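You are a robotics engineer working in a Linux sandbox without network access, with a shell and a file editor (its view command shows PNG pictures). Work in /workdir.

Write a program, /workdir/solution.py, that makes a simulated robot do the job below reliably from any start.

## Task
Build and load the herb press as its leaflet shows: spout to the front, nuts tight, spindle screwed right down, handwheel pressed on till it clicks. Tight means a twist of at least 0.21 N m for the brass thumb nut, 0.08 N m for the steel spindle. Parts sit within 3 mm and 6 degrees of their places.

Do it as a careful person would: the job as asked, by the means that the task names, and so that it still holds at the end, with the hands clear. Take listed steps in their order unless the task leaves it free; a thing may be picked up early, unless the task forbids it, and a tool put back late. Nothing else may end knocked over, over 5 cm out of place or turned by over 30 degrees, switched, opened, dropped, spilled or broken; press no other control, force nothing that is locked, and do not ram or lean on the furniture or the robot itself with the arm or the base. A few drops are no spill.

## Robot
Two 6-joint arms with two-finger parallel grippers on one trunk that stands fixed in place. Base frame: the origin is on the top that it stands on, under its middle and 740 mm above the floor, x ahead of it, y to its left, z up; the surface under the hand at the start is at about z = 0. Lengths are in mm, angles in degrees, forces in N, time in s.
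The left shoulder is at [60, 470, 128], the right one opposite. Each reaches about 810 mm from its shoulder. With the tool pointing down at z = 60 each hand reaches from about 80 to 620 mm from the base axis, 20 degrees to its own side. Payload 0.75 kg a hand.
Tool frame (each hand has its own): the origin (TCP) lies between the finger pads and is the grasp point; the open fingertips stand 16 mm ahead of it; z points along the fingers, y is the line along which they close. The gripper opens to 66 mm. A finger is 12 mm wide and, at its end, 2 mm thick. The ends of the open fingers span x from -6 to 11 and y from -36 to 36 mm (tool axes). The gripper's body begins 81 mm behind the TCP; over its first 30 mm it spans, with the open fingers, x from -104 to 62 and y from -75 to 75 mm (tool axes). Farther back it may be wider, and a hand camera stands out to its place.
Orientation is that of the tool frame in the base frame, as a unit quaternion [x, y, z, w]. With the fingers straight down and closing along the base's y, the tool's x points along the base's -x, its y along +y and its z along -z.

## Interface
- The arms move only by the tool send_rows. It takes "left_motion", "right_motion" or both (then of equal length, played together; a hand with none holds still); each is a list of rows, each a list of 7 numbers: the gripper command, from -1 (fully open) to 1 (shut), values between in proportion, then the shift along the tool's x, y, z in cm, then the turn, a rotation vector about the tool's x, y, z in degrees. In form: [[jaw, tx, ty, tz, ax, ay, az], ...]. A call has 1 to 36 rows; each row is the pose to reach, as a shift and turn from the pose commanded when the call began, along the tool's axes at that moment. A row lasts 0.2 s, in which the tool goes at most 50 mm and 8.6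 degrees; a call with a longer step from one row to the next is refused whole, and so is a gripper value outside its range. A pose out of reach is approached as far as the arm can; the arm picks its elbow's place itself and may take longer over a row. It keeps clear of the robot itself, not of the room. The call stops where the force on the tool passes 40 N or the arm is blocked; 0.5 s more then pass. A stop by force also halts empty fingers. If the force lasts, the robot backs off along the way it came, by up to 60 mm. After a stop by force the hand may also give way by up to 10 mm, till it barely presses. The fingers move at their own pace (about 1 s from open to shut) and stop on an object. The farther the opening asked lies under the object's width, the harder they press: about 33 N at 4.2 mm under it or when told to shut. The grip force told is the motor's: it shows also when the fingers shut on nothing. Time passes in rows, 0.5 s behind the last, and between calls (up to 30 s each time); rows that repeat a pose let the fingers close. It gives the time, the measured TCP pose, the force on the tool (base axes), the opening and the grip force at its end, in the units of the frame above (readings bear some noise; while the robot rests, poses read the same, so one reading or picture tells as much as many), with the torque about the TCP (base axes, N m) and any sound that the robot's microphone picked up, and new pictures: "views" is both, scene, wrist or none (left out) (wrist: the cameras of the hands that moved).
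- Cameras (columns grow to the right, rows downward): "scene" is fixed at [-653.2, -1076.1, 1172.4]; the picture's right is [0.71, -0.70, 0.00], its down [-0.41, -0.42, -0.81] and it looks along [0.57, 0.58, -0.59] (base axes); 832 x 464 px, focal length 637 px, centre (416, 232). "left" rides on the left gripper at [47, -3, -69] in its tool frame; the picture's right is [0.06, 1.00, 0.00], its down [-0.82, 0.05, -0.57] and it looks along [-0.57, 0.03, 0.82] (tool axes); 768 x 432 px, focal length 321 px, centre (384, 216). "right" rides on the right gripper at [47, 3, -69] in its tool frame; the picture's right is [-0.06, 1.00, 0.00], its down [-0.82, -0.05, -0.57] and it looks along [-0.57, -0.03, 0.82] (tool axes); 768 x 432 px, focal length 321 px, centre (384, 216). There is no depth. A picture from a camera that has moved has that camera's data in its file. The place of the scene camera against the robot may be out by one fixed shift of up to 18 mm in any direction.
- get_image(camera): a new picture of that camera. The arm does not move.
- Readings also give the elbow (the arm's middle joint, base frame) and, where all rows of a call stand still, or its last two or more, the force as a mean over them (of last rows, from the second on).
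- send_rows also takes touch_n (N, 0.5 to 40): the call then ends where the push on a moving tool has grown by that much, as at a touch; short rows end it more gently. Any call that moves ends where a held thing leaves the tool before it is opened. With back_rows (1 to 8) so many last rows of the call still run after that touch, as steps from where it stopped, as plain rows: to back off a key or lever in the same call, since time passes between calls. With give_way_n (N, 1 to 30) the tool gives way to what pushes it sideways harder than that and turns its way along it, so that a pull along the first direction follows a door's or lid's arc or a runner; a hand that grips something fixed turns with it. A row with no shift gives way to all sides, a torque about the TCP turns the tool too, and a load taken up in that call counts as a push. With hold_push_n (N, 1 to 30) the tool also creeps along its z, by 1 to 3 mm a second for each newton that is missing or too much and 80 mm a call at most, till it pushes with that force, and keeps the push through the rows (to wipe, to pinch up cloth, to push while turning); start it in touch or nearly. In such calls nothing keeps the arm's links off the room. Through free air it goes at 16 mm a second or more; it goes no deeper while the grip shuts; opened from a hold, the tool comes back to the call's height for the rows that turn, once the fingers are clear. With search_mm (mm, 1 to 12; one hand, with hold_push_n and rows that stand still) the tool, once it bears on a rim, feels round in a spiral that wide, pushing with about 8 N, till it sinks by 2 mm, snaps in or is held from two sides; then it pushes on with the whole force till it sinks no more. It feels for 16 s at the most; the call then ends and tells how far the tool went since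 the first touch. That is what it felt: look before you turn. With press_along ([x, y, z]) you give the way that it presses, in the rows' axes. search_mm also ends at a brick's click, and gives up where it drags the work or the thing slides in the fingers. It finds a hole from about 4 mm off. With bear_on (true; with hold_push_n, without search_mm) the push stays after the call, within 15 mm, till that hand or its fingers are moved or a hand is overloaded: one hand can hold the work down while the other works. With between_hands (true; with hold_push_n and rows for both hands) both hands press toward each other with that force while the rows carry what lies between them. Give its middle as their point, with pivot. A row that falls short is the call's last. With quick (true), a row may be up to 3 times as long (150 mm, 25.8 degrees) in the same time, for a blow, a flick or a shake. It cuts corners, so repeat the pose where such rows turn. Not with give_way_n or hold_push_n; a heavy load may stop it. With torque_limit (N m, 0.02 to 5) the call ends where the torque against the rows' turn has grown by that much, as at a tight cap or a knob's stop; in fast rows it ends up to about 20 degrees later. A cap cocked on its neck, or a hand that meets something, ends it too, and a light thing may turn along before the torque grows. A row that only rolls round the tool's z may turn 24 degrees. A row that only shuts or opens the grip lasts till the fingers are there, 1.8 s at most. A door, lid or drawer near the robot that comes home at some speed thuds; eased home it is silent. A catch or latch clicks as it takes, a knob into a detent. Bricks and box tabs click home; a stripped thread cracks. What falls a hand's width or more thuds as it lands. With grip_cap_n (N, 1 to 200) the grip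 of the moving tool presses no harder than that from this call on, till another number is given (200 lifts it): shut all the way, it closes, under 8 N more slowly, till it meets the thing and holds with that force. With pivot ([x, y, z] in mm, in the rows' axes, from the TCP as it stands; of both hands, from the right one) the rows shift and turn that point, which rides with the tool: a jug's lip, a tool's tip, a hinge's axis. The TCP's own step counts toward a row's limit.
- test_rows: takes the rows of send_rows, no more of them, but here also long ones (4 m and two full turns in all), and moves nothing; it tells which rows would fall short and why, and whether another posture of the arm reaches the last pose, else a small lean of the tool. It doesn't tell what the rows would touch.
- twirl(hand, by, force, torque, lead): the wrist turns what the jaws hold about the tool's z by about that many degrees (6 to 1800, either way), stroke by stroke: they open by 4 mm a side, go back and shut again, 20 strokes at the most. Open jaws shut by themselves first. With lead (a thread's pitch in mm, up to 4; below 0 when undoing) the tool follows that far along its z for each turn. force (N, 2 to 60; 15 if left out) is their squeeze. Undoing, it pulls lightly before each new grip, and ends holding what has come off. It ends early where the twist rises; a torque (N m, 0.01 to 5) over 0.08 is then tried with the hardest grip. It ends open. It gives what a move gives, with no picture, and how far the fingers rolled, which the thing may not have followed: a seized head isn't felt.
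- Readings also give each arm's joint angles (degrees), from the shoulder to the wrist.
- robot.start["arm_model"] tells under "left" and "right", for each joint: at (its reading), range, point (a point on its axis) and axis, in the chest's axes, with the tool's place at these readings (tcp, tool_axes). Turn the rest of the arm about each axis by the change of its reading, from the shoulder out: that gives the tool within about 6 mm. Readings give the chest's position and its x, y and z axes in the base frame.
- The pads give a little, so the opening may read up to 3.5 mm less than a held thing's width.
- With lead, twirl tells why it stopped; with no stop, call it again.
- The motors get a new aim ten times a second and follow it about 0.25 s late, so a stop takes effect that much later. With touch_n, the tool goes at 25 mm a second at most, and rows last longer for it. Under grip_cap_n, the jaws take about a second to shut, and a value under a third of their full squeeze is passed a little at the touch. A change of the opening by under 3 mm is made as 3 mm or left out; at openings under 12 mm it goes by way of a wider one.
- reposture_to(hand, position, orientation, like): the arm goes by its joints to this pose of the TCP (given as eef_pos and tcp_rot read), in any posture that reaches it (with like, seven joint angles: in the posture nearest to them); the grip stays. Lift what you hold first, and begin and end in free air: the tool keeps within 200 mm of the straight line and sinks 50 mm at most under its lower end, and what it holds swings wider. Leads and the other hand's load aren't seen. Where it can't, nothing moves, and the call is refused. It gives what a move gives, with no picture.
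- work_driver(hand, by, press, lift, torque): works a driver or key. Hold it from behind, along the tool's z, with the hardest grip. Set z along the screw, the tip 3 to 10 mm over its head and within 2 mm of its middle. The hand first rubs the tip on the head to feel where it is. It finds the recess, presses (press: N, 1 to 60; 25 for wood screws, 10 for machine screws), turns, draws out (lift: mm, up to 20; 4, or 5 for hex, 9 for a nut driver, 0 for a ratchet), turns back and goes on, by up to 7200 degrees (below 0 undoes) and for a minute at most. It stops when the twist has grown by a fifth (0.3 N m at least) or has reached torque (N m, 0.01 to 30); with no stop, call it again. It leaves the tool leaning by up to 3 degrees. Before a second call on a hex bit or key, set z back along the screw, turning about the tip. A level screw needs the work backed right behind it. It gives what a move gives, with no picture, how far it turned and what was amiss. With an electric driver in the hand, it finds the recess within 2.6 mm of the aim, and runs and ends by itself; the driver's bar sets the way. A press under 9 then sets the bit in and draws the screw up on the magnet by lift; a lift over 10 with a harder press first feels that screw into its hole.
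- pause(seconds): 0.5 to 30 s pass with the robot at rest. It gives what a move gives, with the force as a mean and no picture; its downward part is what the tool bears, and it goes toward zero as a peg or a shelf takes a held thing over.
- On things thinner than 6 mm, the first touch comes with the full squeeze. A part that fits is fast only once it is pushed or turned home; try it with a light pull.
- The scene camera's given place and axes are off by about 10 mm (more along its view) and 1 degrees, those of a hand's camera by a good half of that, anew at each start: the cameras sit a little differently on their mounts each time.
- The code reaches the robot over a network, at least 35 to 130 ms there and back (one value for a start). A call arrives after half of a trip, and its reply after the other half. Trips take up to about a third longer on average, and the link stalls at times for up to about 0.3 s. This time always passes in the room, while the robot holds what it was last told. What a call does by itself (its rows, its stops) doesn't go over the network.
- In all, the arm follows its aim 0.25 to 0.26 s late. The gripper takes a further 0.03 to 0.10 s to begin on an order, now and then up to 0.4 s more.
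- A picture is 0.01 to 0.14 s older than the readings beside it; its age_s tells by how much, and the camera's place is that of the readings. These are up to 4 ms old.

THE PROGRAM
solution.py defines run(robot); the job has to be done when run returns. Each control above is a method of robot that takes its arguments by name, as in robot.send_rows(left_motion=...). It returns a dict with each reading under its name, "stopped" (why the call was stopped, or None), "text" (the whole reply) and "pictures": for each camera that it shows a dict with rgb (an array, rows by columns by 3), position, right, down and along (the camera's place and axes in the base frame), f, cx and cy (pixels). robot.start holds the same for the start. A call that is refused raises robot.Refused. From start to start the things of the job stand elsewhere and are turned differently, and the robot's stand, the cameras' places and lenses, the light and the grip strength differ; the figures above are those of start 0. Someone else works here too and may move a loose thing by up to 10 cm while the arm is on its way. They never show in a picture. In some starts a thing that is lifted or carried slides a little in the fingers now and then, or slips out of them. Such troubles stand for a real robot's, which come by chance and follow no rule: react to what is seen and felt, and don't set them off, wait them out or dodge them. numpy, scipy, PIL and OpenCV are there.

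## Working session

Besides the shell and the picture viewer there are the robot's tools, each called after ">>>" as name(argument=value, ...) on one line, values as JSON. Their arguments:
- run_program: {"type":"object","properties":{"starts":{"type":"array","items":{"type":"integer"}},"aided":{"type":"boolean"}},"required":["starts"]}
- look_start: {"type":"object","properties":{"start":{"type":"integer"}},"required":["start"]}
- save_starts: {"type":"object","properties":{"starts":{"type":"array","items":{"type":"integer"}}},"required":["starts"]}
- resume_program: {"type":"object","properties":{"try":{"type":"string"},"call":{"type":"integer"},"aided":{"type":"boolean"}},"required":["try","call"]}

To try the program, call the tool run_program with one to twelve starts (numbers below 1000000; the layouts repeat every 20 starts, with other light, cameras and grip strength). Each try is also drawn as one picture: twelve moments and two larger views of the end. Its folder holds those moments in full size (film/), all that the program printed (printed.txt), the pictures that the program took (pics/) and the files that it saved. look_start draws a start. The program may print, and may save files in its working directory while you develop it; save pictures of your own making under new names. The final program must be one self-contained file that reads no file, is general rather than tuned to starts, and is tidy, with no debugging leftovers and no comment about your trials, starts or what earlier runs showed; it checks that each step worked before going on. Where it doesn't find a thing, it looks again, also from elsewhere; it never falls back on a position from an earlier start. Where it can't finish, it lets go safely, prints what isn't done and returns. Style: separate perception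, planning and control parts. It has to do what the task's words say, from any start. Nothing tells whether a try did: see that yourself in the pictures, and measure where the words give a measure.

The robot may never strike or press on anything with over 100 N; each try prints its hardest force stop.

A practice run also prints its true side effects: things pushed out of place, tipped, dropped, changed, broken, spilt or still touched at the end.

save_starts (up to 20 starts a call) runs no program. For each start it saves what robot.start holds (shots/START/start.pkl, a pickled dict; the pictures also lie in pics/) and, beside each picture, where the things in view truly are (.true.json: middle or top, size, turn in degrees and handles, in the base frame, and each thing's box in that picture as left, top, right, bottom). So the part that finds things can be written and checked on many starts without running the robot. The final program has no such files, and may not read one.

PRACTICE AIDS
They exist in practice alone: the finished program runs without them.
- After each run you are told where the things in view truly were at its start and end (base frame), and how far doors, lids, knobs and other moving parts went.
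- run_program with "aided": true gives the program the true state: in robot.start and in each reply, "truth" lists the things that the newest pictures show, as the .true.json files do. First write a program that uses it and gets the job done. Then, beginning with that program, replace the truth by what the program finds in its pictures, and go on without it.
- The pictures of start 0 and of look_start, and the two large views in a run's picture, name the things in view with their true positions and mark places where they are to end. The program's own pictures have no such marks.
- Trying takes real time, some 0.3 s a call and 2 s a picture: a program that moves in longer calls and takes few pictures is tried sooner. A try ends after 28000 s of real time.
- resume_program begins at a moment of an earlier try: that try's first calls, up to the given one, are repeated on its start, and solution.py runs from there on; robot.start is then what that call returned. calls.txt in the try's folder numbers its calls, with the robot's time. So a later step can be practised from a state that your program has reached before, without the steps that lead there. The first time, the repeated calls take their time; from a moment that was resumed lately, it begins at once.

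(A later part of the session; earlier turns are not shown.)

```bash
cd /workdir && ls runs | tail -8 && cat runs/051_start3004/printed.txt | head -80 && wc -l src/*
```

```text
048_start14
048_start16
049_start16
049_start17
050_start1013
050_start2009
051_start3004
051_start4016
The thumb nut is tightened to 0.36 N m.
The thumb nut is tightened to 0.37 N m.
The spindle is tightened to 0.26 N m.
Trying again: the handwheel does not go into its place.
Trying again: the handwheel does not go into its place.
Trying again: the handwheel does not go into its place.
The handwheel has clicked home.
The press is built and loaded.
   285 src/a_geometry.py
   108 src/b1_robot_model.py
   269 src/b2_things.py
   216 src/c1_edges.py
   165 src/c2_calibration.py
   295 src/c3_finding.py
   145 src/c4_scene.py
   256 src/d_planning.py
   250 src/e_control.py
   393 src/f_skills.py
   109 src/g_job.py
  2491 total
```

```bash
cd /workdir && cat src/f_skills.py
```

```text
# ======================================================================================
# Control: picking, inserting, screwing and pressing
# ======================================================================================

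class Worker:
    """The two arms and what they can do. One works while the other waits at its side."""

    SURVEY = ((130, 230, 270, 0, -6, 0), (240, 240, 280, 0, 0, 0), (340, 260, 280, 0, 5, 0),
              (420, 240, 290, 0, 20, 0), (340, 90, 290, -10, 25, 0), (290, 60, 260, -30, 0, 0),
              (170, 70, 260, -20, 0, 0), (340, 130, 250, -60, 0, -60), (330, 100, 240, -60, 0, 70))
    REST = (270, 450, 270, 0, 0, 0)
    SEARCH_SPOTS = tuple(itertools.product((30, 250, 470), (-400, -140, 140, 400), [0]))
    FAR_VIEWS = ((260, 30, 0), (260, 30, 50), (260, 30, -50), (330, 40, 0), (300, 20, None))
    NEAR_VIEWS = ((170, 30, 45), (170, 30, -45), (180, 30, 0), (190, 30, 100), (190, 30, -100), (220, 40, None))
    CHECK_VIEWS = ((190, 12, None), (200, 30, 60), (200, 30, -60))
    INSPECTION_RISE, ABOVE_BEAM, STROKE = 55.0, BEAM_TOP + 7.2, 160 * DEG
    NEAR_MISSES = ((0, 0), (0, 0), (-1, 0), (1, 0), (0, 1), (0, -1), (-1.4, 1.4), (1.4, -1.4), (1.4, 1.4), (-1.4, -1.4))

    def __init__(self, robot):
        self.arms = [Arm(robot, side) for side in ("left", "right")]
        self.scene = self.planner = self.hold = None
        self.busy = None

    # ---- getting about

    @staticmethod
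    def station(arm, x, y, z, yaw, pitch, roll):
        """A pose of the left tool, mirrored for the right."""
        side = np.sign(arm.linkage.shoulder[1])
        axes = rot_z(side * yaw * DEG) @ rot_y(-pitch * DEG) @ FINGERS_DOWN @ rot_z(side * roll * DEG)
        return frame((x, side * y, z), axes)

    def travel(self, arm, tool):
        if self.busy not in (None, arm):
            self.rest(self.busy)
        self.busy = arm
        if not arm.swing(self.planner.route(arm, tool, self.hold), 0.5 if self.hold else 0.9):
            self.check_hold(arm)
            raise Trouble(f"the {arm.side} arm did not get to where it was sent")

    def rest(self, arm):
        self.travel(arm, self.station(arm, *self.REST))
        self.busy = None

    def set_gap(self, arm, gap):
        """Opens or shuts empty fingers, after rising to where they have room for it."""
        if abs(gap - arm.gap) > 1:
            obstacles = Obstacles(self.scene)
            rise = next(rise for rise in itertools.count(0, 20) if obstacles.room(shifted(arm.pose, rise * UP)) > 6)
            if rise:
                self.travel(arm, shifted(arm.pose, rise * UP))
            arm.set_gap(gap)

    def look(self, arm):
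        shot = arm.look()
        self.scene.sight(shot)
        return shot

    # ---- finding things

    def survey(self):
        """Looks over the table with both hands, and finds the base and the parts."""
        shots = {}
        self.arms[1].swing([self.arms[1].calibration.joints(self.station(self.arms[1], *self.REST))])
        for arm in self.arms:
            shots[arm] = []
            for station in self.SURVEY:
                arm.swing([arm.calibration.joints(self.station(arm, *station))])
                shots[arm].append(arm.look())
            arm.swing([arm.calibration.joints(self.station(arm, *self.REST))])
        self.scene = first_scene([(arm.camera, shots[arm]) for arm in self.arms])
        self.planner = Planner(self.scene, self.arms)
        for thing in self.scene.things:
            if thing.lost:
                with contextlib.suppress(Trouble):
                    self.search(thing)
                self.scene.table = TableMap(sum(shots.values(), []), self.scene.bodies())

    def nearest_arms(self, point):
        return sorted(self.arms, key=lambda arm: np.linalg.norm(point - arm.linkage.shoulder) - 90 * (arm is self.busy))

    def view(self, arm, point, distance, slant, heading=None):
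        """A shot of a point; None if the hand can't get to such a view of it."""
        tool = self.planner.viewpoint(arm, point, distance, slant * DEG, heading)
        if tool is None:
            return None
        try:
            self.travel(arm, tool)
        except Trouble:
            return None
        return self.look(arm)

    def views(self, point, choices, count=2):
        """So many shots of a point, from the first of these views that a hand can get to."""
        shots = (self.view(arm, point, *choice) for arm in self.nearest_arms(point) for choice in choices)
        return list(itertools.islice(filter(None, shots), count))

    def search(self, thing):
        """Looks for a thing around where it was last, then all over the table, and closely at what seems to be it."""
        known, table = self.scene.bodies(thing) + ROBOT_BODIES, self.scene.table
        best, likeliest, shots = 0.0, thing.pose, []
        spot = thing.middle * [1, 1, 0]
        for arm in self.arms:
            self.set_gap(arm, FULL_GAP)
        for centre in [spot, *sorted(np.array(self.SEARCH_SPOTS), key=lambda other: np.linalg.norm(other - spot))]:
            shots += self.views(centre, self.FAR_VIEWS)
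            for _ in range(2):
                score, thing.pose = find_stray(shots, thing, known, table, centre, 170)
                if score < 0.26:
                    break
                thing.lost = False
                shots += self.views(thing.middle, self.NEAR_VIEWS)
                score, thing.pose = find_stray(shots, thing, known, table, thing.middle, 45 + thing.kind.span)
                if score > 0.35:
                    return
                thing.lost = True
                if score > best:
                    best, likeliest = score, thing.pose
        thing.pose, thing.lost = likeliest, best < 0.26
        if thing.lost:
            raise Trouble(f"the {thing.kind.name} was not found")

    def check_place(self, thing, place):
        """Makes sure, from more sides if need be, that a thing sits at a place."""
        arm, kind, seen = self.busy, thing.kind, None
        wanted = Thing(kind, place)
        thing.pose, thing.lost = place, False
        others = (self.view(arm, wanted.top, *view) for view in self.CHECK_VIEWS)
        for shot in filter(None, itertools.chain([] if kind is PAN else [self.look(arm)], others)):
            if kind in (BAG, DIVIDER):
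                if self.scene.shows_inside(shot, thing):
                    return
                continue
            pose = self.scene.locate(shot, thing, (1.8, 1.8, 1.8), (1, 1, 1 if kind.round else 3), 0.37)
            if pose is not None:
                seen = Thing(kind, pose)
                turn = np.linalg.norm(twist_between(place, pose)[3:] * [1, 1, not kind.round])
                if np.linalg.norm(seen.top - wanted.top) < 3 and turn < 3.5 * DEG:
                    thing.pose = pose
                    return
        if seen is None:
            raise Lost(thing, "is not in its place")
        thing.pose = seen.pose
        raise Trouble(f"the {kind.name} sits badly")

    # ---- picking

    def approach(self, thing, move, hover):
        """Brings the open fingers to above a thing, looking at it on the way; gives the tool's pose for the grasp."""
        arm, grasp, kind = move.arm, move.grasp, thing.kind
        obstacles = Obstacles(self.scene, thing)
        _, pose = self.planner.best_twin(arm, kind, thing.pose, grasp.approach, grasp.width, obstacles, 12)
        if pose is None:
            raise Trouble(f"the {kind.name} can't be reached")
        thing.pose, tool = pose, pose @ grasp.approach
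        _, gap = obstacles.cost(tool, grasp.width)
        depth = thing.body.bounds[1][2] - Body(finger_shape(round(gap)), tool).bounds[0][2]
        self.set_gap(arm, gap)
        self.travel(arm, shifted(tool, (depth + 28) * UP))
        for shift in ((3, 3, 1.5), (1, 1, 0.8)):
            upright = kind.round and plumb(thing.pose)
            seen = self.scene.locate(self.look(arm), thing, shift, (0.2, 0.2, 0.1 if upright else 1.5 * shift[0]))
            if seen is None:
                raise Lost(thing, "is not where it was")
            thing.pose, tool = seen, seen @ grasp.approach
            arm.align(shifted(tool, depth * UP), FINGERTIPS, hover, across=1.8, turn=1.5, tries=3)
        return tool

    def pick(self, thing, move):
        arm, grasp = move.arm, move.grasp
        self.planner.failures[thing, arm, grasp] += 1
        tool, gap = self.approach(thing, move, 5), arm.gap
        arm.align(tool, FINGERTIPS, 4, across=0.6 if thing.kind in (NUT, SPINDLE) else 1.2, turn=0.7, tries=5)
        short = arm.dip(FINGERTIPS, carry(tool, FINGERTIPS)[2])
        hold = Hold(thing, grasp, arm.pose)
        if short > 3 or not self._shut_on(arm, grasp):
            arm.set_gap(gap)
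            self.withdraw(arm, thing)
            raise Lost(thing, "was missed by the fingers")
        self.planner.failures[thing, arm, grasp] = 0
        self.hold = hold

    @staticmethod
    def _shut_on(arm, grasp):
        arm.set_gap(0)
        return -4.5 < arm.gap - grasp.width < 3

    def lift(self, arm):
        """Draws the held thing out and up, clear of whatever peg or hole it stood on, and sees how it sits."""
        shift = self.planner.way_out(self.hold.thing)
        if shift.any():
            arm.glide(shifted(arm.pose, 1.2 * shift), step=4, learn=0)
        arm.glide(shifted(arm.pose, (self.hold.thing.kind.seat + 18) * UP), step=12)
        self.watch_hold(arm)

    def check_hold(self, arm):
        """Makes sure that what the hand held is still in it."""
        hold = self.hold
        if hold is not None:
            hold.thing.pose = arm.pose @ hold.grip
            if arm.gap < max(hold.grasp.width - 6, 0.8) or "left the tool" in arm.heard:
                self.hold = None
                raise Lost(hold.thing, "slipped from the fingers")

    # ---- placing

    def bring(self, arm, goal, entry, leeway=0.0):
        """Carries the held thing to above its goal, over which it may be let go by some leeway.

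        Gives the twin of the goal that it faces.
        """
        hold, kind = self.hold, self.hold.thing.kind
        _, goal = self.planner.best_twin(arm, kind, shifted(goal, leeway * UP), inverse(hold.grip), hold.grasp.width,
                                         Obstacles(self.scene, hold.thing), entry + 4 - goal[2, 3])
        if goal is None:
            raise Trouble(f"the {kind.name} can't be brought to its place as it is held")
        goal = shifted(goal, -leeway * UP)
        self.travel(arm, hold.tool_for(shifted(goal, (entry + self.INSPECTION_RISE - goal[2, 3]) * UP)))
        return goal

    def watch_hold(self, arm):
        self.check_hold(arm)
        self.hold.measure(self.look(arm))

    def steer(self, arm, pose, across=0.5):
        """Brings the held thing to just above a pose, from where it can dip down to it."""
        hold = self.hold
        turn = max(across, 0.35 if hold.thing.kind is BEAM else 0.7)
        arm.align(hold.tool_for(shifted(pose, -arm.creep(pose[:3, 3]))), hold.foot, 4.5, across, turn)
        self.check_hold(arm)

    def lower(self, arm, goal):
        """Lowers the held thing straight down to a goal; tells whether it got there."""
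        hold = self.hold
        while True:
            level = max(goal[2, 3], arm.height(hold.foot) - 20)
            if arm.height(hold.foot) > level + 6:
                arm.glide(hold.tool_for(shifted(goal, (level + 2 - goal[2, 3]) * UP)), step=4, learn=0)
            short = arm.dip(hold.foot, level, within=0.5 if level == goal[2, 3] else 4)
            self.check_hold(arm)
            if short > 4 or level == goal[2, 3]:
                return short < 2.2

    def insert(self, arm, goal, entry):
        """Finds the way into a fit from above it, and lowers the held thing to its goal."""
        for attempt, miss in enumerate(self.NEAR_MISSES):
            mouth = shifted(goal, (*miss, entry - 1 - goal[2, 3]))
            if attempt % 2 == 0:
                self.inspect(arm, mouth)
            self.steer(arm, mouth, 2.0)
            if self.hold.seems_to_have_slid(self.look(arm)):
                self.inspect(arm, mouth)
            self.steer(arm, mouth)
            end = self.planner.release_pose(self.hold, goal)
            inside = max(entry - 6, end[2, 3])
            if arm.dip(self.hold.foot, inside) < 2.2 and (inside == end[2, 3] or self.lower(arm, end)):
                return
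            arm.glide(self.hold.tool_for(shifted(mouth, 8 * UP)), step=8)
        raise Trouble(f"the {self.hold.thing.kind.name} does not go into its place")

    def inspect(self, arm, mouth):
        """Looks at the held thing from so high up that what it goes into isn't behind it in the picture."""
        if arm.height(self.hold.foot) < mouth[2, 3] + self.INSPECTION_RISE - 15:
            arm.glide(self.hold.tool_for(shifted(mouth, self.INSPECTION_RISE * UP)))
        self.watch_hold(arm)

    def let_go(self, arm):
        """Opens the fingers, a little higher up if they catch on something, and draws the hand back."""
        hold, self.hold = self.hold, None
        hold.thing.pose, width = arm.pose @ hold.grip, hold.grasp.width
        gap = min(width + 9, Obstacles(self.scene, hold.thing).cost(arm.pose, width)[1])
        for _ in range(3):
            arm.set_gap(gap)
            if arm.gap > gap - 3:
                break
            arm.set_gap(max(width - 5, 0))
            arm.glide(shifted(arm.pose, 4 * UP), step=2)
        else:
            arm.set_gap(gap)
        self.withdraw(arm, hold.thing)

    def withdraw(self, arm, thing):
        depth = thing.body.bounds[1][2] - Body(finger_shape(round(arm.gap)), arm.pose).bounds[0][2]
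        if thing.kind is PILLAR and thing.pose[2, 3] > 6:
            depth += ROD_TOP - BEAM_TOP + 18
        arm.renew_aim()
        arm.glide(shifted(arm.pose, (max(depth, 0) + 22) * UP), step=8)

    def put_down(self, arm, goal):
        """Stands the held thing on the table."""
        thing = self.hold.thing
        goal = self.bring(arm, goal, goal[2, 3], leeway=4)
        self.watch_hold(arm)
        self.steer(arm, goal, 2.0)
        arm.dip(self.hold.foot, goal[2, 3] - 1.5, press=3)
        self.let_go(arm)
        thing.pose = goal

    def empty_hands(self):
        """Puts back where it came from what a hand still holds."""
        if self.hold is not None:
            arm, thing, origin = self.busy, self.hold.thing, self.hold.origin
            entry = origin[2, 3] + thing.kind.seat
            self.watch_hold(arm)
            self.insert(arm, self.bring(arm, origin, entry, leeway=4), entry)
            self.let_go(arm)

    def stand_clear(self):
        """Lets go of what is still held, once it bears on something, and takes the hands to the sides."""
        try:
            self.empty_hands()
        except Trouble:
            if self.hold is not None:
                arm = self.busy
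                while arm.height(self.hold.foot) > 0 and arm.dip(self.hold.foot, arm.height(self.hold.foot) - 8, 3) < 4:
                    pass
                self.let_go(arm)
        if self.busy is not None:
            self.rest(self.busy)

    # ---- screwing and pressing

    def screw(self, thing, pitch, twist):
        """Runs a thing down its thread, stroke by stroke, till it has taken well over this twist in two grips running.

        Gives the most twist that it took.
        """
        move = self.planner.regrasp(thing, 9 * DEG)
        arm, sink, enough = move.arm, pitch * self.STROKE / np.pi, max(twist + 0.06, 0.18)
        self.pick(thing, move)
        self.hold, taken = None, []
        for _ in range(30):
            if taken or not arm.roll(self.STROKE, 10, sink, torque_limit=0.1):
                most = self._tighten(arm, enough, twist + 0.11)
                taken = [*taken, most] if most > enough else []
            else:
                thing.pose = shifted(thing.pose, -sink * UP)
            arm.set_gap(move.grasp.width + 11)
            if len(taken) == 2 or not self._regrip(arm, thing, move.grasp):
                break
        arm.set_gap(move.grasp.width + 11)
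        self.withdraw(arm, thing)
        if len(taken) < 2:
            raise Trouble(f"the {thing.kind.name} is not tight")
        return max(taken)

    def _regrip(self, arm, thing, grasp):
        """Turns the open fingers back round a thing and shuts them on it anew; tells whether they hold it."""
        arm.renew_aim()
        arm.hoist(FINGERTIPS, self.ABOVE_BEAM)
        if not arm.roll(-self.STROKE, 22):
            return False
        seen = self.scene.locate(self.look(arm), thing, (0.4, 0.4, 1.5), (0.1, 0.1, 0.1))
        if seen is not None:
            thing.pose = shifted(thing.pose, (seen[2, 3] - thing.pose[2, 3]) * UP)
        pinch, goal = carry(inverse(grasp.pose), grasp.pinch), carry(thing.pose, grasp.pinch)
        miss = goal - carry(arm.pose, pinch)
        if np.linalg.norm(miss[:2]) > 2.2 or miss[2] > 2.2:
            arm.align(shifted(arm.pose, miss), pinch, 1.5, across=1.0, turn=1.5, tries=3)
        arm.dip(pinch, goal[2], within=1.2, press=2)
        arm.hoist(FINGERTIPS, self.ABOVE_BEAM)
        return self._shut_on(arm, grasp) and np.linalg.norm((goal - carry(arm.pose, pinch))[:2]) < 4.5

    def _tighten(self, arm, enough, plenty):
        """Turns on by small steps till the twist is plenty, or enough and the fingers slip; gives the most twist."""
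        last, most, slipping = 0.0, 0.0, 0
        for count in range(14):
            if most > plenty or slipping > 2 or (count > 6 and most < 0.11) or arm.q[5] > self.STROKE + 6 * DEG:
                break
            arm.roll(arm.q[5] + 3.5 * DEG, 4)
            last, mean = arm.twist, (last + arm.twist) / 2
            slipping = slipping + 1 if most > max(mean, enough) else 0
            most = max(most, mean)
        return most

    def press(self, thing):
        """Pushes on a thing's top with shut fingers, harder and harder, till it clicks."""
        move = self.planner.regrasp(thing, 17 * DEG)
        arm, axes = move.arm, self.approach(thing, move, 14)[:3, :3]
        tip = np.array([3.4 - 4 * np.sign(axes[2, 0]), 0, FINGERTIP])
        clicks = arm.clicks
        arm.set_gap(0)
        arm.align(frame(thing.top - axes @ tip, axes), tip, 8, across=1.0, turn=1.5)
        arm.dip(tip, thing.top[2] - 2, press=3)
        touching = arm.aim
        for _ in range(12):
            if arm.clicks > clicks or arm.thrust > 34 or arm.reply["stopped"]:
                break
            arm.push(np.clip((38 - arm.thrust) / 4, 1.5, 5))
        arm.send([touching])
        self.withdraw(arm, thing)
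        if arm.clicks == clicks:
            raise Trouble(f"the {thing.kind.name} does not click")
```

```bash
cd /workdir && cat src/e_control.py src/g_job.py
```

```text
# ======================================================================================
# Control: moving a soft arm with friction in its joints
# ======================================================================================

class Arm:
    """One arm. Poses given to it and told by it are true ones, in the frame of the table."""

    ROW_SHIFT, ROW_TURN, ROWS = 48.0, 8.3 * DEG, 20
    SHOULDER = np.eye(6)[1]
    STIFFNESS = np.array([5, 5, 6.5, 1, 1, 0.22]) * 1000 / DEG
    SHAKE = np.array([0.2, 0, 0.42, 0.3, 0.5, 0.35]) * DEG

    def __init__(self, robot, side):
        self.robot, self.side = robot, side
        start = robot.start
        self.linkage = Linkage(np.add(start["chest position"], start["arm_model"][side]["point"][1]))
        self.camera = Camera(side, self.linkage)
        self.calibration = self.camera.calibration
        self.jaw, self.clicks = -1.0, 0
        self.lead_trim = {True: np.zeros(6), False: np.zeros(6)}
        self._read(start)
        self._guess_aim()

    # ---- readings

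    def _read(self, reply):
        self.reply = reply
        angles = np.delete(reply[f"{self.side}_joint angles"], 2) * DEG
        q = angles * ([-1, 1, 1, -1, 1, -1] if self.side == "left" else 1)
        pose = frame(reply[f"{self.side}_eef_pos"], Rotation.from_quat(reply[f"{self.side}_tcp_rot"]).as_matrix())
        weights = np.r_[np.full(3, 1 / 0.08), np.full(3, 1 / (0.06 * DEG))]
        slope = np.vstack([self.linkage.jacobian(q) * weights[:, None], np.eye(6) / (0.035 * DEG)])
        miss = np.r_[twist_between(self.linkage.forward(q), pose) * weights, np.zeros(6)]
        self.q = q + np.linalg.lstsq(slope, miss, rcond=None)[0]
        self.gap = float(reply[f"{self.side}_finger_gap"])

    def _play(self, rows, **options):
        """Plays rows; tells whether they ran to their end."""
        try:
            self._read(self.robot.send_rows(**{f"{self.side}_motion": rows}, **options))
        except self.robot.Refused as refusal:
            raise Trouble(f"a move was refused: {refusal}") from None
        self.steady = False
        self.clicks += "click" in self.heard or "snap" in self.heard
        return not self.reply["stopped"] and "short by" not in self.heard

    @property
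    def pose(self):
        return self.calibration.pose(self.q)

    @property
    def heard(self):
        return self.reply["text"].lower()

    def look(self):
        return Shot(self.robot.get_image(camera=self.side)["pictures"][self.side], self.camera, self.q, self.gap)

    # ---- the motors' aim

    def _lead(self, q, rising):
        """How far the aim has to be ahead of a joint to keep it turning against weight and friction."""
        load = np.hypot(*(self.linkage.forward(q)[:2, 3] - self.linkage.shoulder[:2])) / 490
        sag = np.array([0, 1.15 * load, 0.45, 0, 0, 0])
        friction = np.array([0.11, 0.4 + 0.45 * load, 0.35, 0.14, 0.2, 0.15])
        trim = np.where(rising, self.lead_trim[True], self.lead_trim[False])
        return (np.where(rising, friction, -friction) - sag) * DEG + trim

    def _middle(self, q):
        """The aim at which the joints rest at q with no load on their friction."""
        return q + (self._lead(q, True) + self._lead(q, False)) / 2

    def _trim(self, rising, short):
        """Learns from joints that fell short; in an outstretched arm, elbow and wrist scatter too much to tell."""
        trust = min(2 * np.sin((self.q[2] - Linkage.CRANK) / 2), 1) ** 2
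        short = np.clip(short, -0.4 * DEG, 0.4 * DEG) * [1, 1, trust, 1, trust, 1]
        self.lead_trim[rising] = np.clip(self.lead_trim[rising] + short, -DEG, DEG)

    def _guess_aim(self):
        self.aim, self.aim_known, self.steady = self._middle(self.q), False, False

    def renew_aim(self):
        """After a call that ended early, gives the motors an aim that is known again."""
        if not self.aim_known:
            pose = self.linkage.forward(self.aim)
            try:
                self._read(self.robot.reposture_to(
                    hand=self.side, position=pose[:3, 3].tolist(),
                    orientation=Rotation.from_matrix(pose[:3, :3]).as_quat().tolist(),
                    like=self.reply[f"{self.side}_joint angles"]))
                self.aim_known = True
            except self.robot.Refused:
                pass

    def _steps(self, start, end, pace=1.0):
        """The postures from start to end that are a row's length apart."""
        for count in itertools.count(1):
            path = np.linspace(start, end, count + 1)
            poses = [self.linkage.forward(q) for q in path]
            twists = np.array([twist_between(a, b) for a, b in zip(poses, poses[1:])])
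            if (np.linalg.norm(twists[:, :3], axis=1).max() < pace * self.ROW_SHIFT
                    and np.linalg.norm(twists[:, 3:], axis=1).max() < pace * self.ROW_TURN
                    and np.abs(path[1] - path[0]).max() < 14 * DEG):
                return list(path[1:])

    def send(self, aims, **options):
        """Sends the motors along these aims; tells whether they were all played."""
        aims = [q for a, b in zip([self.aim, *aims], aims) for q in self._steps(a, b)]
        for first in range(0, len(aims), self.ROWS):
            origin, rows = inverse(self.linkage.forward(self.aim)), []
            for aim in aims[first:first + self.ROWS]:
                step = origin @ self.linkage.forward(aim)
                rows.append([self.jaw, *(step[:3, 3] / 10).tolist(), *(rot_log(step[:3, :3]) / DEG).tolist()])
            played, self.aim = self._play(rows, **options), aim
            astray = np.linalg.norm(twist_between(self.linkage.forward(aim), self.linkage.forward(self.q))[:3])
            if not played or astray > 45 or np.abs(aim - self.q)[3::2].max() > 15 * DEG:
                self._guess_aim()
                return False
        return True

    def follow(self, path, learn=0.5, rest=1, **options):
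        """Takes the joints through these readings, with the aim leading each by its friction."""
        aims, aim, last = [], self.aim, self.q
        moved, rising = np.zeros(6, bool), np.zeros(6, bool)
        for q in path:
            turning = np.abs(q - last) > 0.015 * DEG
            rising, moved = np.where(turning, q > last, rising), moved | turning
            aim, last = np.where(turning, q + self._lead(q, rising), aim), np.where(turning, q, last)
            aims.append(aim)
        if not self.send(aims + [aim] * rest, **options):
            return False
        for way in (True, False):
            self._trim(way, learn * (last - self.q) * (moved & (rising == way)))
        return True

    # ---- moves

    def swing(self, postures, pace=0.9):
        """Moves through free air, joint by joint, from posture to posture."""
        self.renew_aim()
        return self.follow([q for a, b in zip([self.q, *postures], postures) for q in self._steps(a, b, pace)], 0.3)

    def glide(self, pose, step=20.0, learn=0.3, **options):
        """Moves the tool along a straight line."""
        start, twist = self.pose, twist_between(self.pose, pose)
        count = int(max(np.linalg.norm(twist[:3]) / step, np.linalg.norm(twist[3:]) / (5 * DEG))) + 1
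        poses = [displaced(start, twist * (k + 1) / count) for k in range(count)]
        return self.follow([self.calibration.posture(p) for p in poses], learn, **options)

    def _nodded(self, q, point, z):
        """The posture q with the shoulder turned so that a point that rides with the tool is at a height."""
        for _ in range(2):
            here = carry(self.calibration.pose(q), point)
            q = q + self.SHOULDER * (z - here[2]) / self.linkage.jacobian(q, here)[2, 1]
        return q

    def height(self, point):
        return carry(self.pose, point)[2]

    def _near(self, pose, point, across, turn):
        """Whether the shoulder alone would bring the tool to a pose, within so many mm and degrees."""
        goal = carry(pose, point)
        there = self.calibration.pose(self._nodded(self.q, point, goal[2]))
        return (np.linalg.norm(carry(there, point) - goal) < across
                and np.linalg.norm(twist_between(there, pose)[3:]) < turn * DEG)

    def align(self, pose, point, hover, across=0.5, turn=0.6, tries=7):
        """Hovers so that the shoulder alone can bring the tool down to a pose.

        A fading shake leaves the other joints in the middle of their friction, where they stay put on the
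        way down. across bounds the error, in mm, of a point that rides with the tool, turn the tool's in degrees.
        """
        pose = self.calibration.reachable(pose, point)
        waiting = self._nodded(self.calibration.joints(pose), point, carry(pose, point)[2] + hover)
        if np.linalg.norm(twist_between(self.pose, self.calibration.pose(waiting))[:3]) > 4:
            self.glide(self.calibration.pose(waiting), step=8)
        for _ in range(tries):
            if (self.steady or across > 1) and self._near(pose, point, across, turn):
                return True
            if not -0.35 * DEG < self.q[1] - waiting[1] < 0.15 * DEG:
                self.follow([np.where(self.SHOULDER, waiting, self.q)], rest=0)
            middle = self._middle(np.where(self.SHOULDER, self.q, waiting))
            self.steady = self.send([middle + swing * self.SHAKE for swing in (-1.5, 1.2, -0.9, 0.65, -0.4, 0.2, 0)])
            for way in (True, False):
                self._trim(way, 0.55 * (waiting - self.q) * (1 - self.SHOULDER))
        return self._near(pose, point, across, turn)

    def creep(self, place):
        """How far the elbow lets the tool drift while it dips to a place."""
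        away = place - self.linkage.shoulder
        return 0.005 * away[2] * unit(away * [1, 1, 0])

    def dip(self, point, z, within=0.5, press=5.0):
        """Lowers a point to a height by the shoulder alone; gives how far above it the point stays.

        The motor's aim goes no more than press mm beyond where the arm should come free.
        """
        start = self.height(point)
        if start > z + within:
            raised = np.clip(300 * (self.aim - self._middle(self.q))[2] - 1.5, 0, 6)
            drops = stations(0, max(start - z - 1.5 - raised, 0.3), 2.5)[1:]
            self.follow([self._nodded(self.q, point, start - drop) for drop in drops], learn=0)
        for _ in range(8):
            above = self.height(point) - z
            more = min(above, 2.0, press)
            if above <= within or more < 0.3 or self.thrust > 14:
                break
            press -= more
            self.send([self.aim + self._nodded(self.q, point, self.height(point) - more) - self.q])
        return self.height(point) - z

    def hoist(self, point, z):
        """Raises a point by the shoulder alone, if it is below a height."""
        if self.height(point) < z:
            self.follow([self._nodded(self.q, point, z)], learn=0)
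        for _ in range(6):
            if self.height(point) < z:
                self.send([self.aim + self._nodded(self.q, point, self.height(point) + 2) - self.q])

    def set_gap(self, gap, **options):
        """Opens or shuts the fingers while the arm stands still."""
        self.jaw = float(np.clip(1 - 2 * gap / FULL_GAP, -1, 1))
        self.send([self.aim] * 2, **options)

    def roll(self, angle, pace, sink=0.0, **options):
        """Works the fingers, then turns the last joint to an angle, at so many degrees a row, while sinking.

        Tells whether the joint got there.
        """
        turn = angle - self.q[5]
        shares = np.linspace(0, 1, int(abs(turn) / (pace * DEG)) + 2)
        rows = [[self.jaw, 0, 0, share * sink / 10, 0, 0, share * turn / DEG] for share in shares]
        played = self._play(rows, **options)
        self.aim = self.linkage.solve(self.linkage.forward(self.aim) @ frame(sink * UP, rot_z(turn)))
        if not played:
            self._guess_aim()
        return played and abs(angle - self.q[5]) < 4 * DEG

    @property
    def twist(self):
        """The torque with which the hand turns what it holds."""
        return -np.dot(self.reply[f"{self.side}_moment"], self.pose[:3, 2])

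    @property
    def thrust(self):
        """The force with which the hand presses down."""
        return self.reply[f"{self.side}_force"][2]

    def push(self, force):
        """Winds the motors' aim on so that the tool, which bears on something, presses down by so much harder."""
        self.send([self.aim - force * self.linkage.jacobian(self.q)[2] / self.STIFFNESS] * 2)
# ======================================================================================
# The job
# ======================================================================================

TRIES = 12


def place_of(scene, step, height=None):
    """Where a step's part is to sit, or to be at a height: as near to its place as the part that takes it allows."""
    pose = scene.base @ frame((*step.place[:2], height or step.place[2]))
    if step.on is not None:
        under = scene.in_press(step.on)
        off = ((under.top if under.kind in (CYLINDER, SPINDLE) else under.pose[:3, 3]) - pose[:3, 3]) * [1, 1, 0]
        pose = shifted(pose, off * max(1 - step.play / (np.linalg.norm(off) + 1e-9), 0))
    return pose


def make_room(worker, step):
    """Puts aside any other loose part that is in the way of a step's part."""
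    for thing in worker.scene.under(Body(step.kind.shape, place_of(worker.scene, step))):
        if thing.kind is not step.kind:
            move = worker.planner.aside(thing)
            worker.pick(thing, move)
            worker.lift(move.arm)
            worker.put_down(move.arm, move.goal)


def take_part(worker, things, goal, rise):
    """Takes up the handiest of these things so that it can reach a goal, by a stopover if need be."""
    for _ in range(4):
        plans = [(*worker.planner.carry(thing, goal, rise), thing) for thing in things]
        _, move, thing = min(plans, key=lambda plan: plan[0])
        worker.pick(thing, move)
        worker.lift(move.arm)
        if move.final:
            return move.arm, thing
        worker.put_down(move.arm, move.goal)
        things = [thing]
    raise Trouble(f"the {things[0].kind.name} can't be taken so that it reaches its place")


def part_already_set(worker, step):
    """Looks for any lost part of a step's kind; gives the part that is in the step's place already, if there is one."""
    for thing in worker.scene.loose(step.kind):
        highest = step.release if step.twist else step.place[2]
        place = place_of(worker.scene, step, np.clip(thing.pose[2, 3], step.place[2], highest))
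        if np.linalg.norm((thing.middle - place[:3, 3])[:2]) < 40:
            with contextlib.suppress(Trouble):
                worker.check_place(thing, place)
                return thing
        if thing.lost:
            worker.search(thing)
    return None


def set_part(worker, step):
    """Sets a step's part into its place, or onto the start of its thread; gives the part."""
    goal = place_of(worker.scene, step, step.release)
    arm, thing = take_part(worker, worker.scene.loose(step.kind), goal, step.entry + 6 - goal[2, 3])
    worker.insert(arm, worker.bring(arm, goal, step.entry), step.entry)
    worker.let_go(arm)
    worker.check_place(thing, goal if step.twist else place_of(worker.scene, step))
    return thing


def fit_part(worker, step):
    """Does one step of the leaflet."""
    make_room(worker, step)
    thing = part_already_set(worker, step) or set_part(worker, step)
    for allowance in (0.0, 0.3):
        if np.linalg.norm((thing.middle - carry(worker.scene.base, step.place))[:2]) > step.within + allowance:
            set_part(worker, step)
    if step.twist:
        twist = worker.screw(thing, step.pitch, step.twist)
        worker.check_place(thing, place_of(worker.scene, step))
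        print(f"The {thing.kind.name} is tightened to {twist:.2f} N m.")
    elif step.kind is HANDWHEEL:
        worker.press(thing)
        worker.check_place(thing, place_of(worker.scene, step))
        print(f"The {thing.kind.name} has clicked home.")
    worker.scene.fitted.append(thing)


def persist(action, worker, *arguments):
    """Does something, and begins it anew with empty hands whenever it goes wrong, up to a limit."""
    for left in reversed(range(TRIES)):
        try:
            worker.empty_hands()
            return action(worker, *arguments)
        except (Trouble, np.linalg.LinAlgError) as trouble:
            if not left:
                raise Trouble(trouble) from None
            print(f"Trying again: {trouble}.")


def run(robot):
    worker, steps = Worker(robot), list(LEAFLET)
    try:
        persist(Worker.survey, worker)
        while steps:
            persist(fit_part, worker, steps[0])
            del steps[0]
        print("The press is built and loaded.")
    except Trouble as trouble:
        print(f"Stopped: {trouble}. Not done: {', '.join(step.kind.name for step in steps)}.")
    try:
        worker.stand_clear()
    except Trouble as trouble:
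        print(f"The hands could not be taken to the sides: {trouble}.")
```

```bash
cd /workdir && ls runs/051_start3004/ && sed -n '745,760p;805,900p' runs/051_start3004/calls.txt | cut -c1-220; cat dev/x_log.py dev/x_state.py dev/x_res.py
```

```text
calls.txt
film
film.png
pics
printed.txt
solution.py
745 1284.2 s send_rows
746 1285.4 s send_rows
747 1286.4 s send_rows
748 1288.4 s send_rows
749 1288.5 s get_image
750 1290.1 s send_rows
751 1294.8 s send_rows
752 1297.2 s send_rows
753 1301.2 s send_rows
754 1301.3 s get_image
755 1303.0 s send_rows
756 1303.1 s get_image
757 1304.4 s send_rows
758 1305.6 s send_rows
759 1306.4 s send_rows
760 1308.1 s send_rows
805 1378.6 s send_rows
806 1379.5 s send_rows
807 1380.7 s send_rows
808 1381.9 s send_rows
809 1382.0 s get_image
810 1384.3 s send_rows
811 1386.3 s send_rows
812 1388.3 s send_rows
813 1390.3 s send_rows
814 1392.3 s send_rows
815 1394.3 s send_rows
816 1396.3 s send_rows
817 1398.3 s send_rows
818 1398.4 s get_image
819 1399.7 s send_rows
820 1401.7 s send_rows
821 1403.7 s send_rows
822 1405.7 s send_rows
823 1407.7 s send_rows
824 1409.7 s send_rows
825 1411.7 s send_rows
826 1413.7 s send_rows
827 1415.5 s send_rows
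828 1416.4 s send_rows
829 1417.2 s send_rows
830 1418.0 s send_rows
831 1419.3 s send_rows
832 1420.5 s send_rows
833 1422.5 s send_rows
834 1424.5 s send_rows
835 1426.5 s send_rows
836 1428.5 s send_rows
837 1429.4 s send_rows
838 1431.4 s send_rows
839 1433.4 s send_rows
840 1435.4 s send_rows
841 1435.5 s get_image
842 1436.8 s send_rows
843 1438.8 s send_rows
844 1440.8 s send_rows
845 1442.8 s send_rows
846 1444.8 s send_rows
847 1446.8 s send_rows
848 1448.8 s send_rows
849 1450.8 s send_rows
850 1452.6 s send_rows
851 1453.4 s send_rows
852 1454.2 s send_rows
853 1455.0 s send_rows
854 1456.2 s send_rows
855 1457.4 s send_rows
856 1457.5 s get_image
857 1460.0 s send_rows
858 1460.8 s send_rows
859 1462.8 s send_rows
860 1464.8 s send_rows
861 1466.8 s send_rows
862 1468.8 s send_rows
863 1470.8 s send_rows
864 1472.8 s send_rows
865 1474.8 s send_rows
866 1474.9 s get_image
867 1476.2 s send_rows
868 1478.2 s send_rows
869 1480.2 s send_rows
870 1482.2 s send_rows
871 1484.2 s send_rows
872 1486.2 s send_rows
873 1488.2 s send_rows
874 1490.3 s send_rows
875 1492.1 s send_rows
876 1492.9 s send_rows
877 1493.7 s send_rows
878 1494.5 s send_rows
879 1495.7 s send_rows
880 1496.9 s send_rows
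881 1499.0 s send_rows
882 1501.0 s send_rows
883 1503.0 s send_rows
884 1505.0 s send_rows
885 1507.0 s send_rows
886 1509.0 s send_rows
887 1511.0 s send_rows
888 1511.0 s get_image
889 1512.4 s send_rows
890 1513.2 s send_rows
891 1515.2 s send_rows
892 1516.1 s send_rows
893 1518.1 s send_rows
894 1518.9 s send_rows
895 1520.9 s send_rows
896 1522.9 s send_rows
897 1524.9 s send_rows
898 1526.9 s send_rows
899 1528.9 s send_rows
900 1530.9 s send_rows
import pickle,time,traceback
_run=run
def yaw_of(pose): return np.arctan2(pose[1, 0], pose[0, 0])
_L=open('trace.txt','w',buffering=1);_N=[0];_S={}
def _say(*a,**k): print(*a,file=_L,**k)
def _f(a,n=1): return '['+' '.join(f'{x:.{n}f}' for x in np.ravel(a))+']'
def _ps(P): return _f(P[:3,3]-_S.get('b',0))+_f(np.r_[P[0,2],P[1,2],yaw_of(P)]/DEG)
class _Robot:
    def __init__(s,r): s._r=r;s.start=r.start;s.Refused=r.Refused
    def __getattr__(s,n):
        f=getattr(s._r,n)
        def g(**k):
            _N[0]+=1;r=f(**k);_S['clock']=r.get('clock') or _S.get('clock')
            if 'truth' in r and n=='get_image':_S['truth']=r['truth']
            t=r['text']
            if n in('twirl',) or r.get('stopped') or 'short by' in t or any(w in t.lower() for w in('click','snap','thud','crack','sound','heard')):
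                _say(f'   #{_N[0]} {n}',{a:b for a,b in k.items() if 'motion' not in a},'STOP' if r.get('stopped') else '',' | '.join(l for l in t.split('\n') if not l.startswith(('left_','right_','chest','clock')) and 'joints allow' not in l)[:700])
            return r
        return g
def _wrap(cls,name,after,before=None):
    f=getattr(cls,name)
    def g(*a,**k):
        if before: before(*a,**k)
        r=f(*a,**k)
        if after: after(r,*a,**k)
        return r
    setattr(cls,name,g)
def _wrapf(name,after,before=None):
    f=globals()[name]
    def g(*a,**k):
        if before: before(*a,**k)
        r=f(*a,**k)
        if after: after(r,*a,**k)
        return r
    globals()[name]=g
_P=[];_fits=[]
def _tr(th):
    T=[t for t in _S.get('truth',[]) if t['name'].split()[-1]==th.kind.name.split()[-1]]
    if not T: return ''
    c=th.middle-(th.pose[:3,0]*10.5 if th.kind is PAN else 0);t=min(T,key=lambda t:np.linalg.norm(c-t['centre']))
    b=_S['b'];B=np.array([350,round(b[1]/50)*50,0])
    return f" err{_f(c-b-(t['centre']-B))} true{_f(t['centre']-B,0)} tilt {t['tilt']}"+('' if th.kind.round else f" yaw {t['yaw']}")
def _looked(r,arm):
    r.id=len(_P);_P.append(dict(n=_N[0],side=arm.side,q=r.q,gap=r.gap,f=r.focal,jpg=cv2.imencode('.jpg',r.rgb[:,:,::-1],[1,97,cv2.IMWRITE_JPEG_SAMPLING_FACTOR,cv2.IMWRITE_JPEG_SAMPLING_FACTOR_444])[1],shot=r,truth=_S.get('truth')))
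    if len(_P)>44:
        _keep(_P[-4])
def _keep(p):
    s=p.pop('shot',None)
    if s is not None: p.update(tool=s.tool,mount=s.camera.mount,wood=s.camera.wood)
def _scene(r,*a):
    _S['b']=r.base[:3,3].copy();_S['scene']=r;_say('base',_f(r.base[:3,3]),_f(yaw_of(r.base)/DEG))
    pickle.dump((r.base,[(t.kind.name,t.pose) for t in r.things],r.table.__dict__),open('scene.pkl','wb'))
    for t in r.things:_say('  ',t.kind.name,_ps(t.pose),'None' if t.lost else '')
def _note(shot):
    if 'scene' in _S and hasattr(shot,'id'):_P[shot.id]['things']=[(t.kind.name,t.pose.copy()) for t in _S['scene'].things]
def _sc():
    s=' '.join(f'{f.score:.2f}/{f.count}' for f in _fits[-3:]);_fits.clear();return s
_wrap(Arm,'look',_looked);_wrapf('first_scene',_scene);_wrapf('fit_bodies',lambda r,*a,**k:_fits.append(r))
_wrap(Scene,'sight',lambda r,s,shot:(_note(shot),_say(f'  #{_N[0]} pic{shot.id}',_sc(),_f(twist_between(_S['t0'],shot.tool)[:3]) if r else '',end='')),lambda s,shot:(_S.update(t0=shot.tool),_fits.clear()))
_wrap(Scene,'locate',lambda r,s,shot,th,*a,**k:_say('     locate',th.kind.name,_sc(),None if r is None else _ps(r)+_tr(Thing(th.kind,r))))
_wrap(Hold,'measure',lambda r,h,shot:(_note(shot),_say('     hold',r,_sc(),_f(twist_between(inverse(h.grasp.pose),h.grip)*[1,1,1,57,57,57]),_ps(h.thing.pose),_tr(h.thing))))
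_wrap(Hold,'seems_to_have_slid',lambda r,h,shot:(_note(shot),_say('     slid?',r,_sc(),_tr(Thing(h.thing.kind,shot.tool@h.grip)))))
_wrap(Worker,'pick',lambda r,w,th,m:_say(f'  #{_N[0]} gripped gap {m.arm.gap}',m.arm.reply[m.arm.side+'_grip_force'],_f(twist_between(inverse(w.hold.grasp.pose),w.hold.grip)*[1,1,1,57,57,57])),lambda w,th,m:_say(f'#{_N[0]} t={_S.get("clock")} PICK',th.kind.name,m.arm.side,round(m.grasp.lean/DEG),m.final,_ps(th.pose)))
def _al(r,arm,pose,point,*a,**k):
    now=arm.calibration.pose(arm._nodded(arm.q,point,carry(pose,point)[2]));_S['al']=carry(pose,point)
    _say(f'  #{_N[0]} align',r,'off',_f(np.r_[carry(now,point)-carry(pose,point),twist_between(pose,now)[3:]/DEG]),f'h{arm.height(point)-carry(pose,point)[2]:.1f}',_f(arm.q/DEG,0) if k.get('tries',8)==3 or a[1:2]==(2.0,) else '')
_wrap(Arm,'align',_al)
_wrap(Arm,'dip',lambda r,arm,point,z,*a,**k:_say(f'  #{_N[0]} dip to {z:.1f} short {r:.1f} xy',_f((carry(arm.pose,point)-_S['al'])[:2]),'F',arm.reply[arm.side+'_force']))
_A=[]
_wrap(Arm,'send',lambda r,arm,aims,**k:_A.append((_N[0],arm.side,_S['pre'],np.array(aims),arm.q.copy(),r)),lambda arm,aims,**k:_S.update(pre=(arm.aim.copy(),arm.q.copy())))
_wrap(Arm,'push',lambda r,arm,*a,**k:_say(f'     #{_N[0]} push',_ps(arm.pose),'F',arm.reply[arm.side+'_force']))
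_wrap(Arm,'roll',lambda r,arm,a,pace,*b,**k:_say(f' {arm.q[5]/DEG:.0f}:{arm.twist:.2f}',end='') if pace<5 else pace<20 and _say(f'  #{_N[0]} stroke',r,f'{arm.q[5]/DEG:.0f} {arm.twist:.2f} gap {arm.gap}',_f(arm.pose[:3,3]-_S['b']),'F',arm.reply[arm.side+'_force']))
_wrapf('find_stray',lambda r,sh,th,*a:_say('  find',len(sh),round(r[0],2),_ps(r[1]),round(tilt_of(r[1])/DEG),_tr(Thing(th.kind,r[1]))))
_wrapf('fit_part',None,lambda w,st:_say(f'==== #{_N[0]} t={_S.get("clock")}',st.kind.name))
def _inside(r,s,shot,th):
    p=Tube(16,th.kind.face,th.kind.face+.1).surface(3)+th.pose[:3,3];p=p[shot.sees(p,s.blockers(shot,th.middle,th))];t=shot.tones(p) if len(p) else np.zeros((1,3))
    _say('     inside',r,len(p),_f(np.median(t,0),2),_f([likeness(t,(*k[:2],(-9,9))).mean() for k in(YELLOW,DIM_BROWN,WHITE)],2),_tr(th))
_wrap(Scene,'shows_inside',_inside)
_wrap(Worker,'screw',lambda r,w,th,*a:_say(),lambda w,th,*a:_say(f'#{_N[0]} SCREW'))
_wrap(Worker,'_tighten',lambda r,*a:_say(' tight',r>a[2]))
_wrap(Worker,'check_place',lambda r,w,th,p:_say('     CHECKED',_f(th.top-Thing(th.kind,p).top),_tr(th)))
_ti=Trouble.__init__
def _tinit(s,*a): _ti(s,*a);_say(f'  #{_N[0]} TROUBLE',*a)
Trouble.__init__=_tinit
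def run(robot):
    t0=time.time()
    try: _run(_Robot(robot))
    except Exception: _say(traceback.format_exc());print(traceback.format_exc().split(chr(10))[-2])
    for p in _P:_keep(p)
    pickle.dump(_A,open('aims.pkl','wb'))
    pickle.dump((_P,_S['scene'].base if 'scene' in _S else None),open('log.pkl','wb'));_say('end',_N[0],_S['clock'],round(time.time()-t0),round(time.process_time()))
_wrap(Planner,'release_pose',lambda r,s,h,g:r[2,3]>g[2,3] and _say('     raised',round(r[2,3]-g[2,3],1)))
_wrap(Worker,'let_go',lambda r,w,arm:_say('     let go gap',arm.gap))
_wrap(Arm,'hoist',lambda r,arm,p,z:_S['h0']<z and _say(f'  #{_N[0]} hoist {_S["h0"]-z:.1f} -> {arm.height(p)-z:.1f}'),lambda arm,p,z:_S.update(h0=arm.height(p)))
import io,types
_G=globals()
def _named():
    d={('g',k):v for k,v in _G.items() if isinstance(v,(type,Kind,Shape)) and getattr(v,'__module__',None)==Kind.__module__}
    for k,v in list(_G.items()):
        if isinstance(v,Kind):
            d['s',k]=v.shape
            for i,g in enumerate(v.grasps): d['gr',k,i]=g
    for i,s in enumerate(LEAFLET): d['st',i]=s
    return d
def _save(name,obj):
    ids={id(v):k for k,v in _named().items()}
    class P(pickle.Pickler):
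        def persistent_id(s,o):
            if isinstance(o,_Robot): return 'robot'
            if isinstance(o,np.ndarray) and o.dtype==np.uint8 and o.size>300000: return 'none'
            return ids.get(id(o))
    P(open(name,'wb')).dump((obj,_S['b']))
def _load(name,robot):
    d=_named();d['robot']=robot;d['none']=None
    class U(pickle.Unpickler):
        def persistent_load(s,k): return d[k]
    obj,_S['b']=U(open(name,'rb')).load();_S.setdefault('clock',0);_S['al']=np.zeros(3)
    return obj
_wrapf('fit_part',None,lambda w,st:_save(f'state{_N[0]}.pkl',w))
def _resume(R,path,count):
    w=_load(path,R);_S['scene']=w.scene;_S['truth']=R.start.get('truth',[])
    for st in LEAFLET[len(w.scene.fitted):][:count]: persist(fit_part,w,st)
    w.stand_clear()
```

```bash
cd /workdir && ls runs/051_start3004/pics | grep png | sort -n | tail -62 | tr '\n' ' '; python3 - <<'E'
from PIL import Image
import glob,os
d='runs/051_start3004/pics/'
n=sorted([f for f in os.listdir(d) if f.endswith('.png')],key=lambda f:int(f.split('_')[0]))
sel=[f for f in n if int(f.split('_')[0]) in (804,806,812,815,819,845)]
print(sel)
W=Image.new('RGB',(768*2,432*3))
for i,f in enumerate(sel[:6]):
    W.paste(Image.open(d+f),(768*(i%2),432*(i//2)))
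W.save('/tmp/v1.png')
E
```

```text
1055_left.png 1057_left.png 1074_left.png 1076_left.png 1085_left.png 1089_left.png 1102_left.png 1125_left.png 1141_left.png 1152_left.png 1175_left.png 1190_left.png 1199_left.png 1222_left.png 1237_left.png 1246_left.png 1268_left.png 1285_left.png 1294_left.png 1318_left.png 1332_left.png 1334_left.png 1336_left.png 1357_left.png 1361_left.png 1369_left.png 1372_left.png 1386_left.png 1408_left.png 1424_left.png 1433_left.png 1457_left.png 1472_left.png 1481_left.png 1504_left.png 1519_left.png 1528_left.png 1554_left.png 1569_left.png 1582_left.png 1604_left.png 1618_left.png 1620_left.png 1622_left.png 1643_left.png 1645_left.png 1653_left.png 1656_left.png 1673_left.png 1699_left.png 1718_left.png 1727_left.png 1752_left.png 1768_left.png 1777_left.png 1800_left.png 1815_left.png 1824_left.png 1839_left.png 1844_right.png 1848_right.png 1863_right.png ['804_left.png', '806_left.png', '812_left.png', '815_left.png', '819_left.png', '845_left.png']
```

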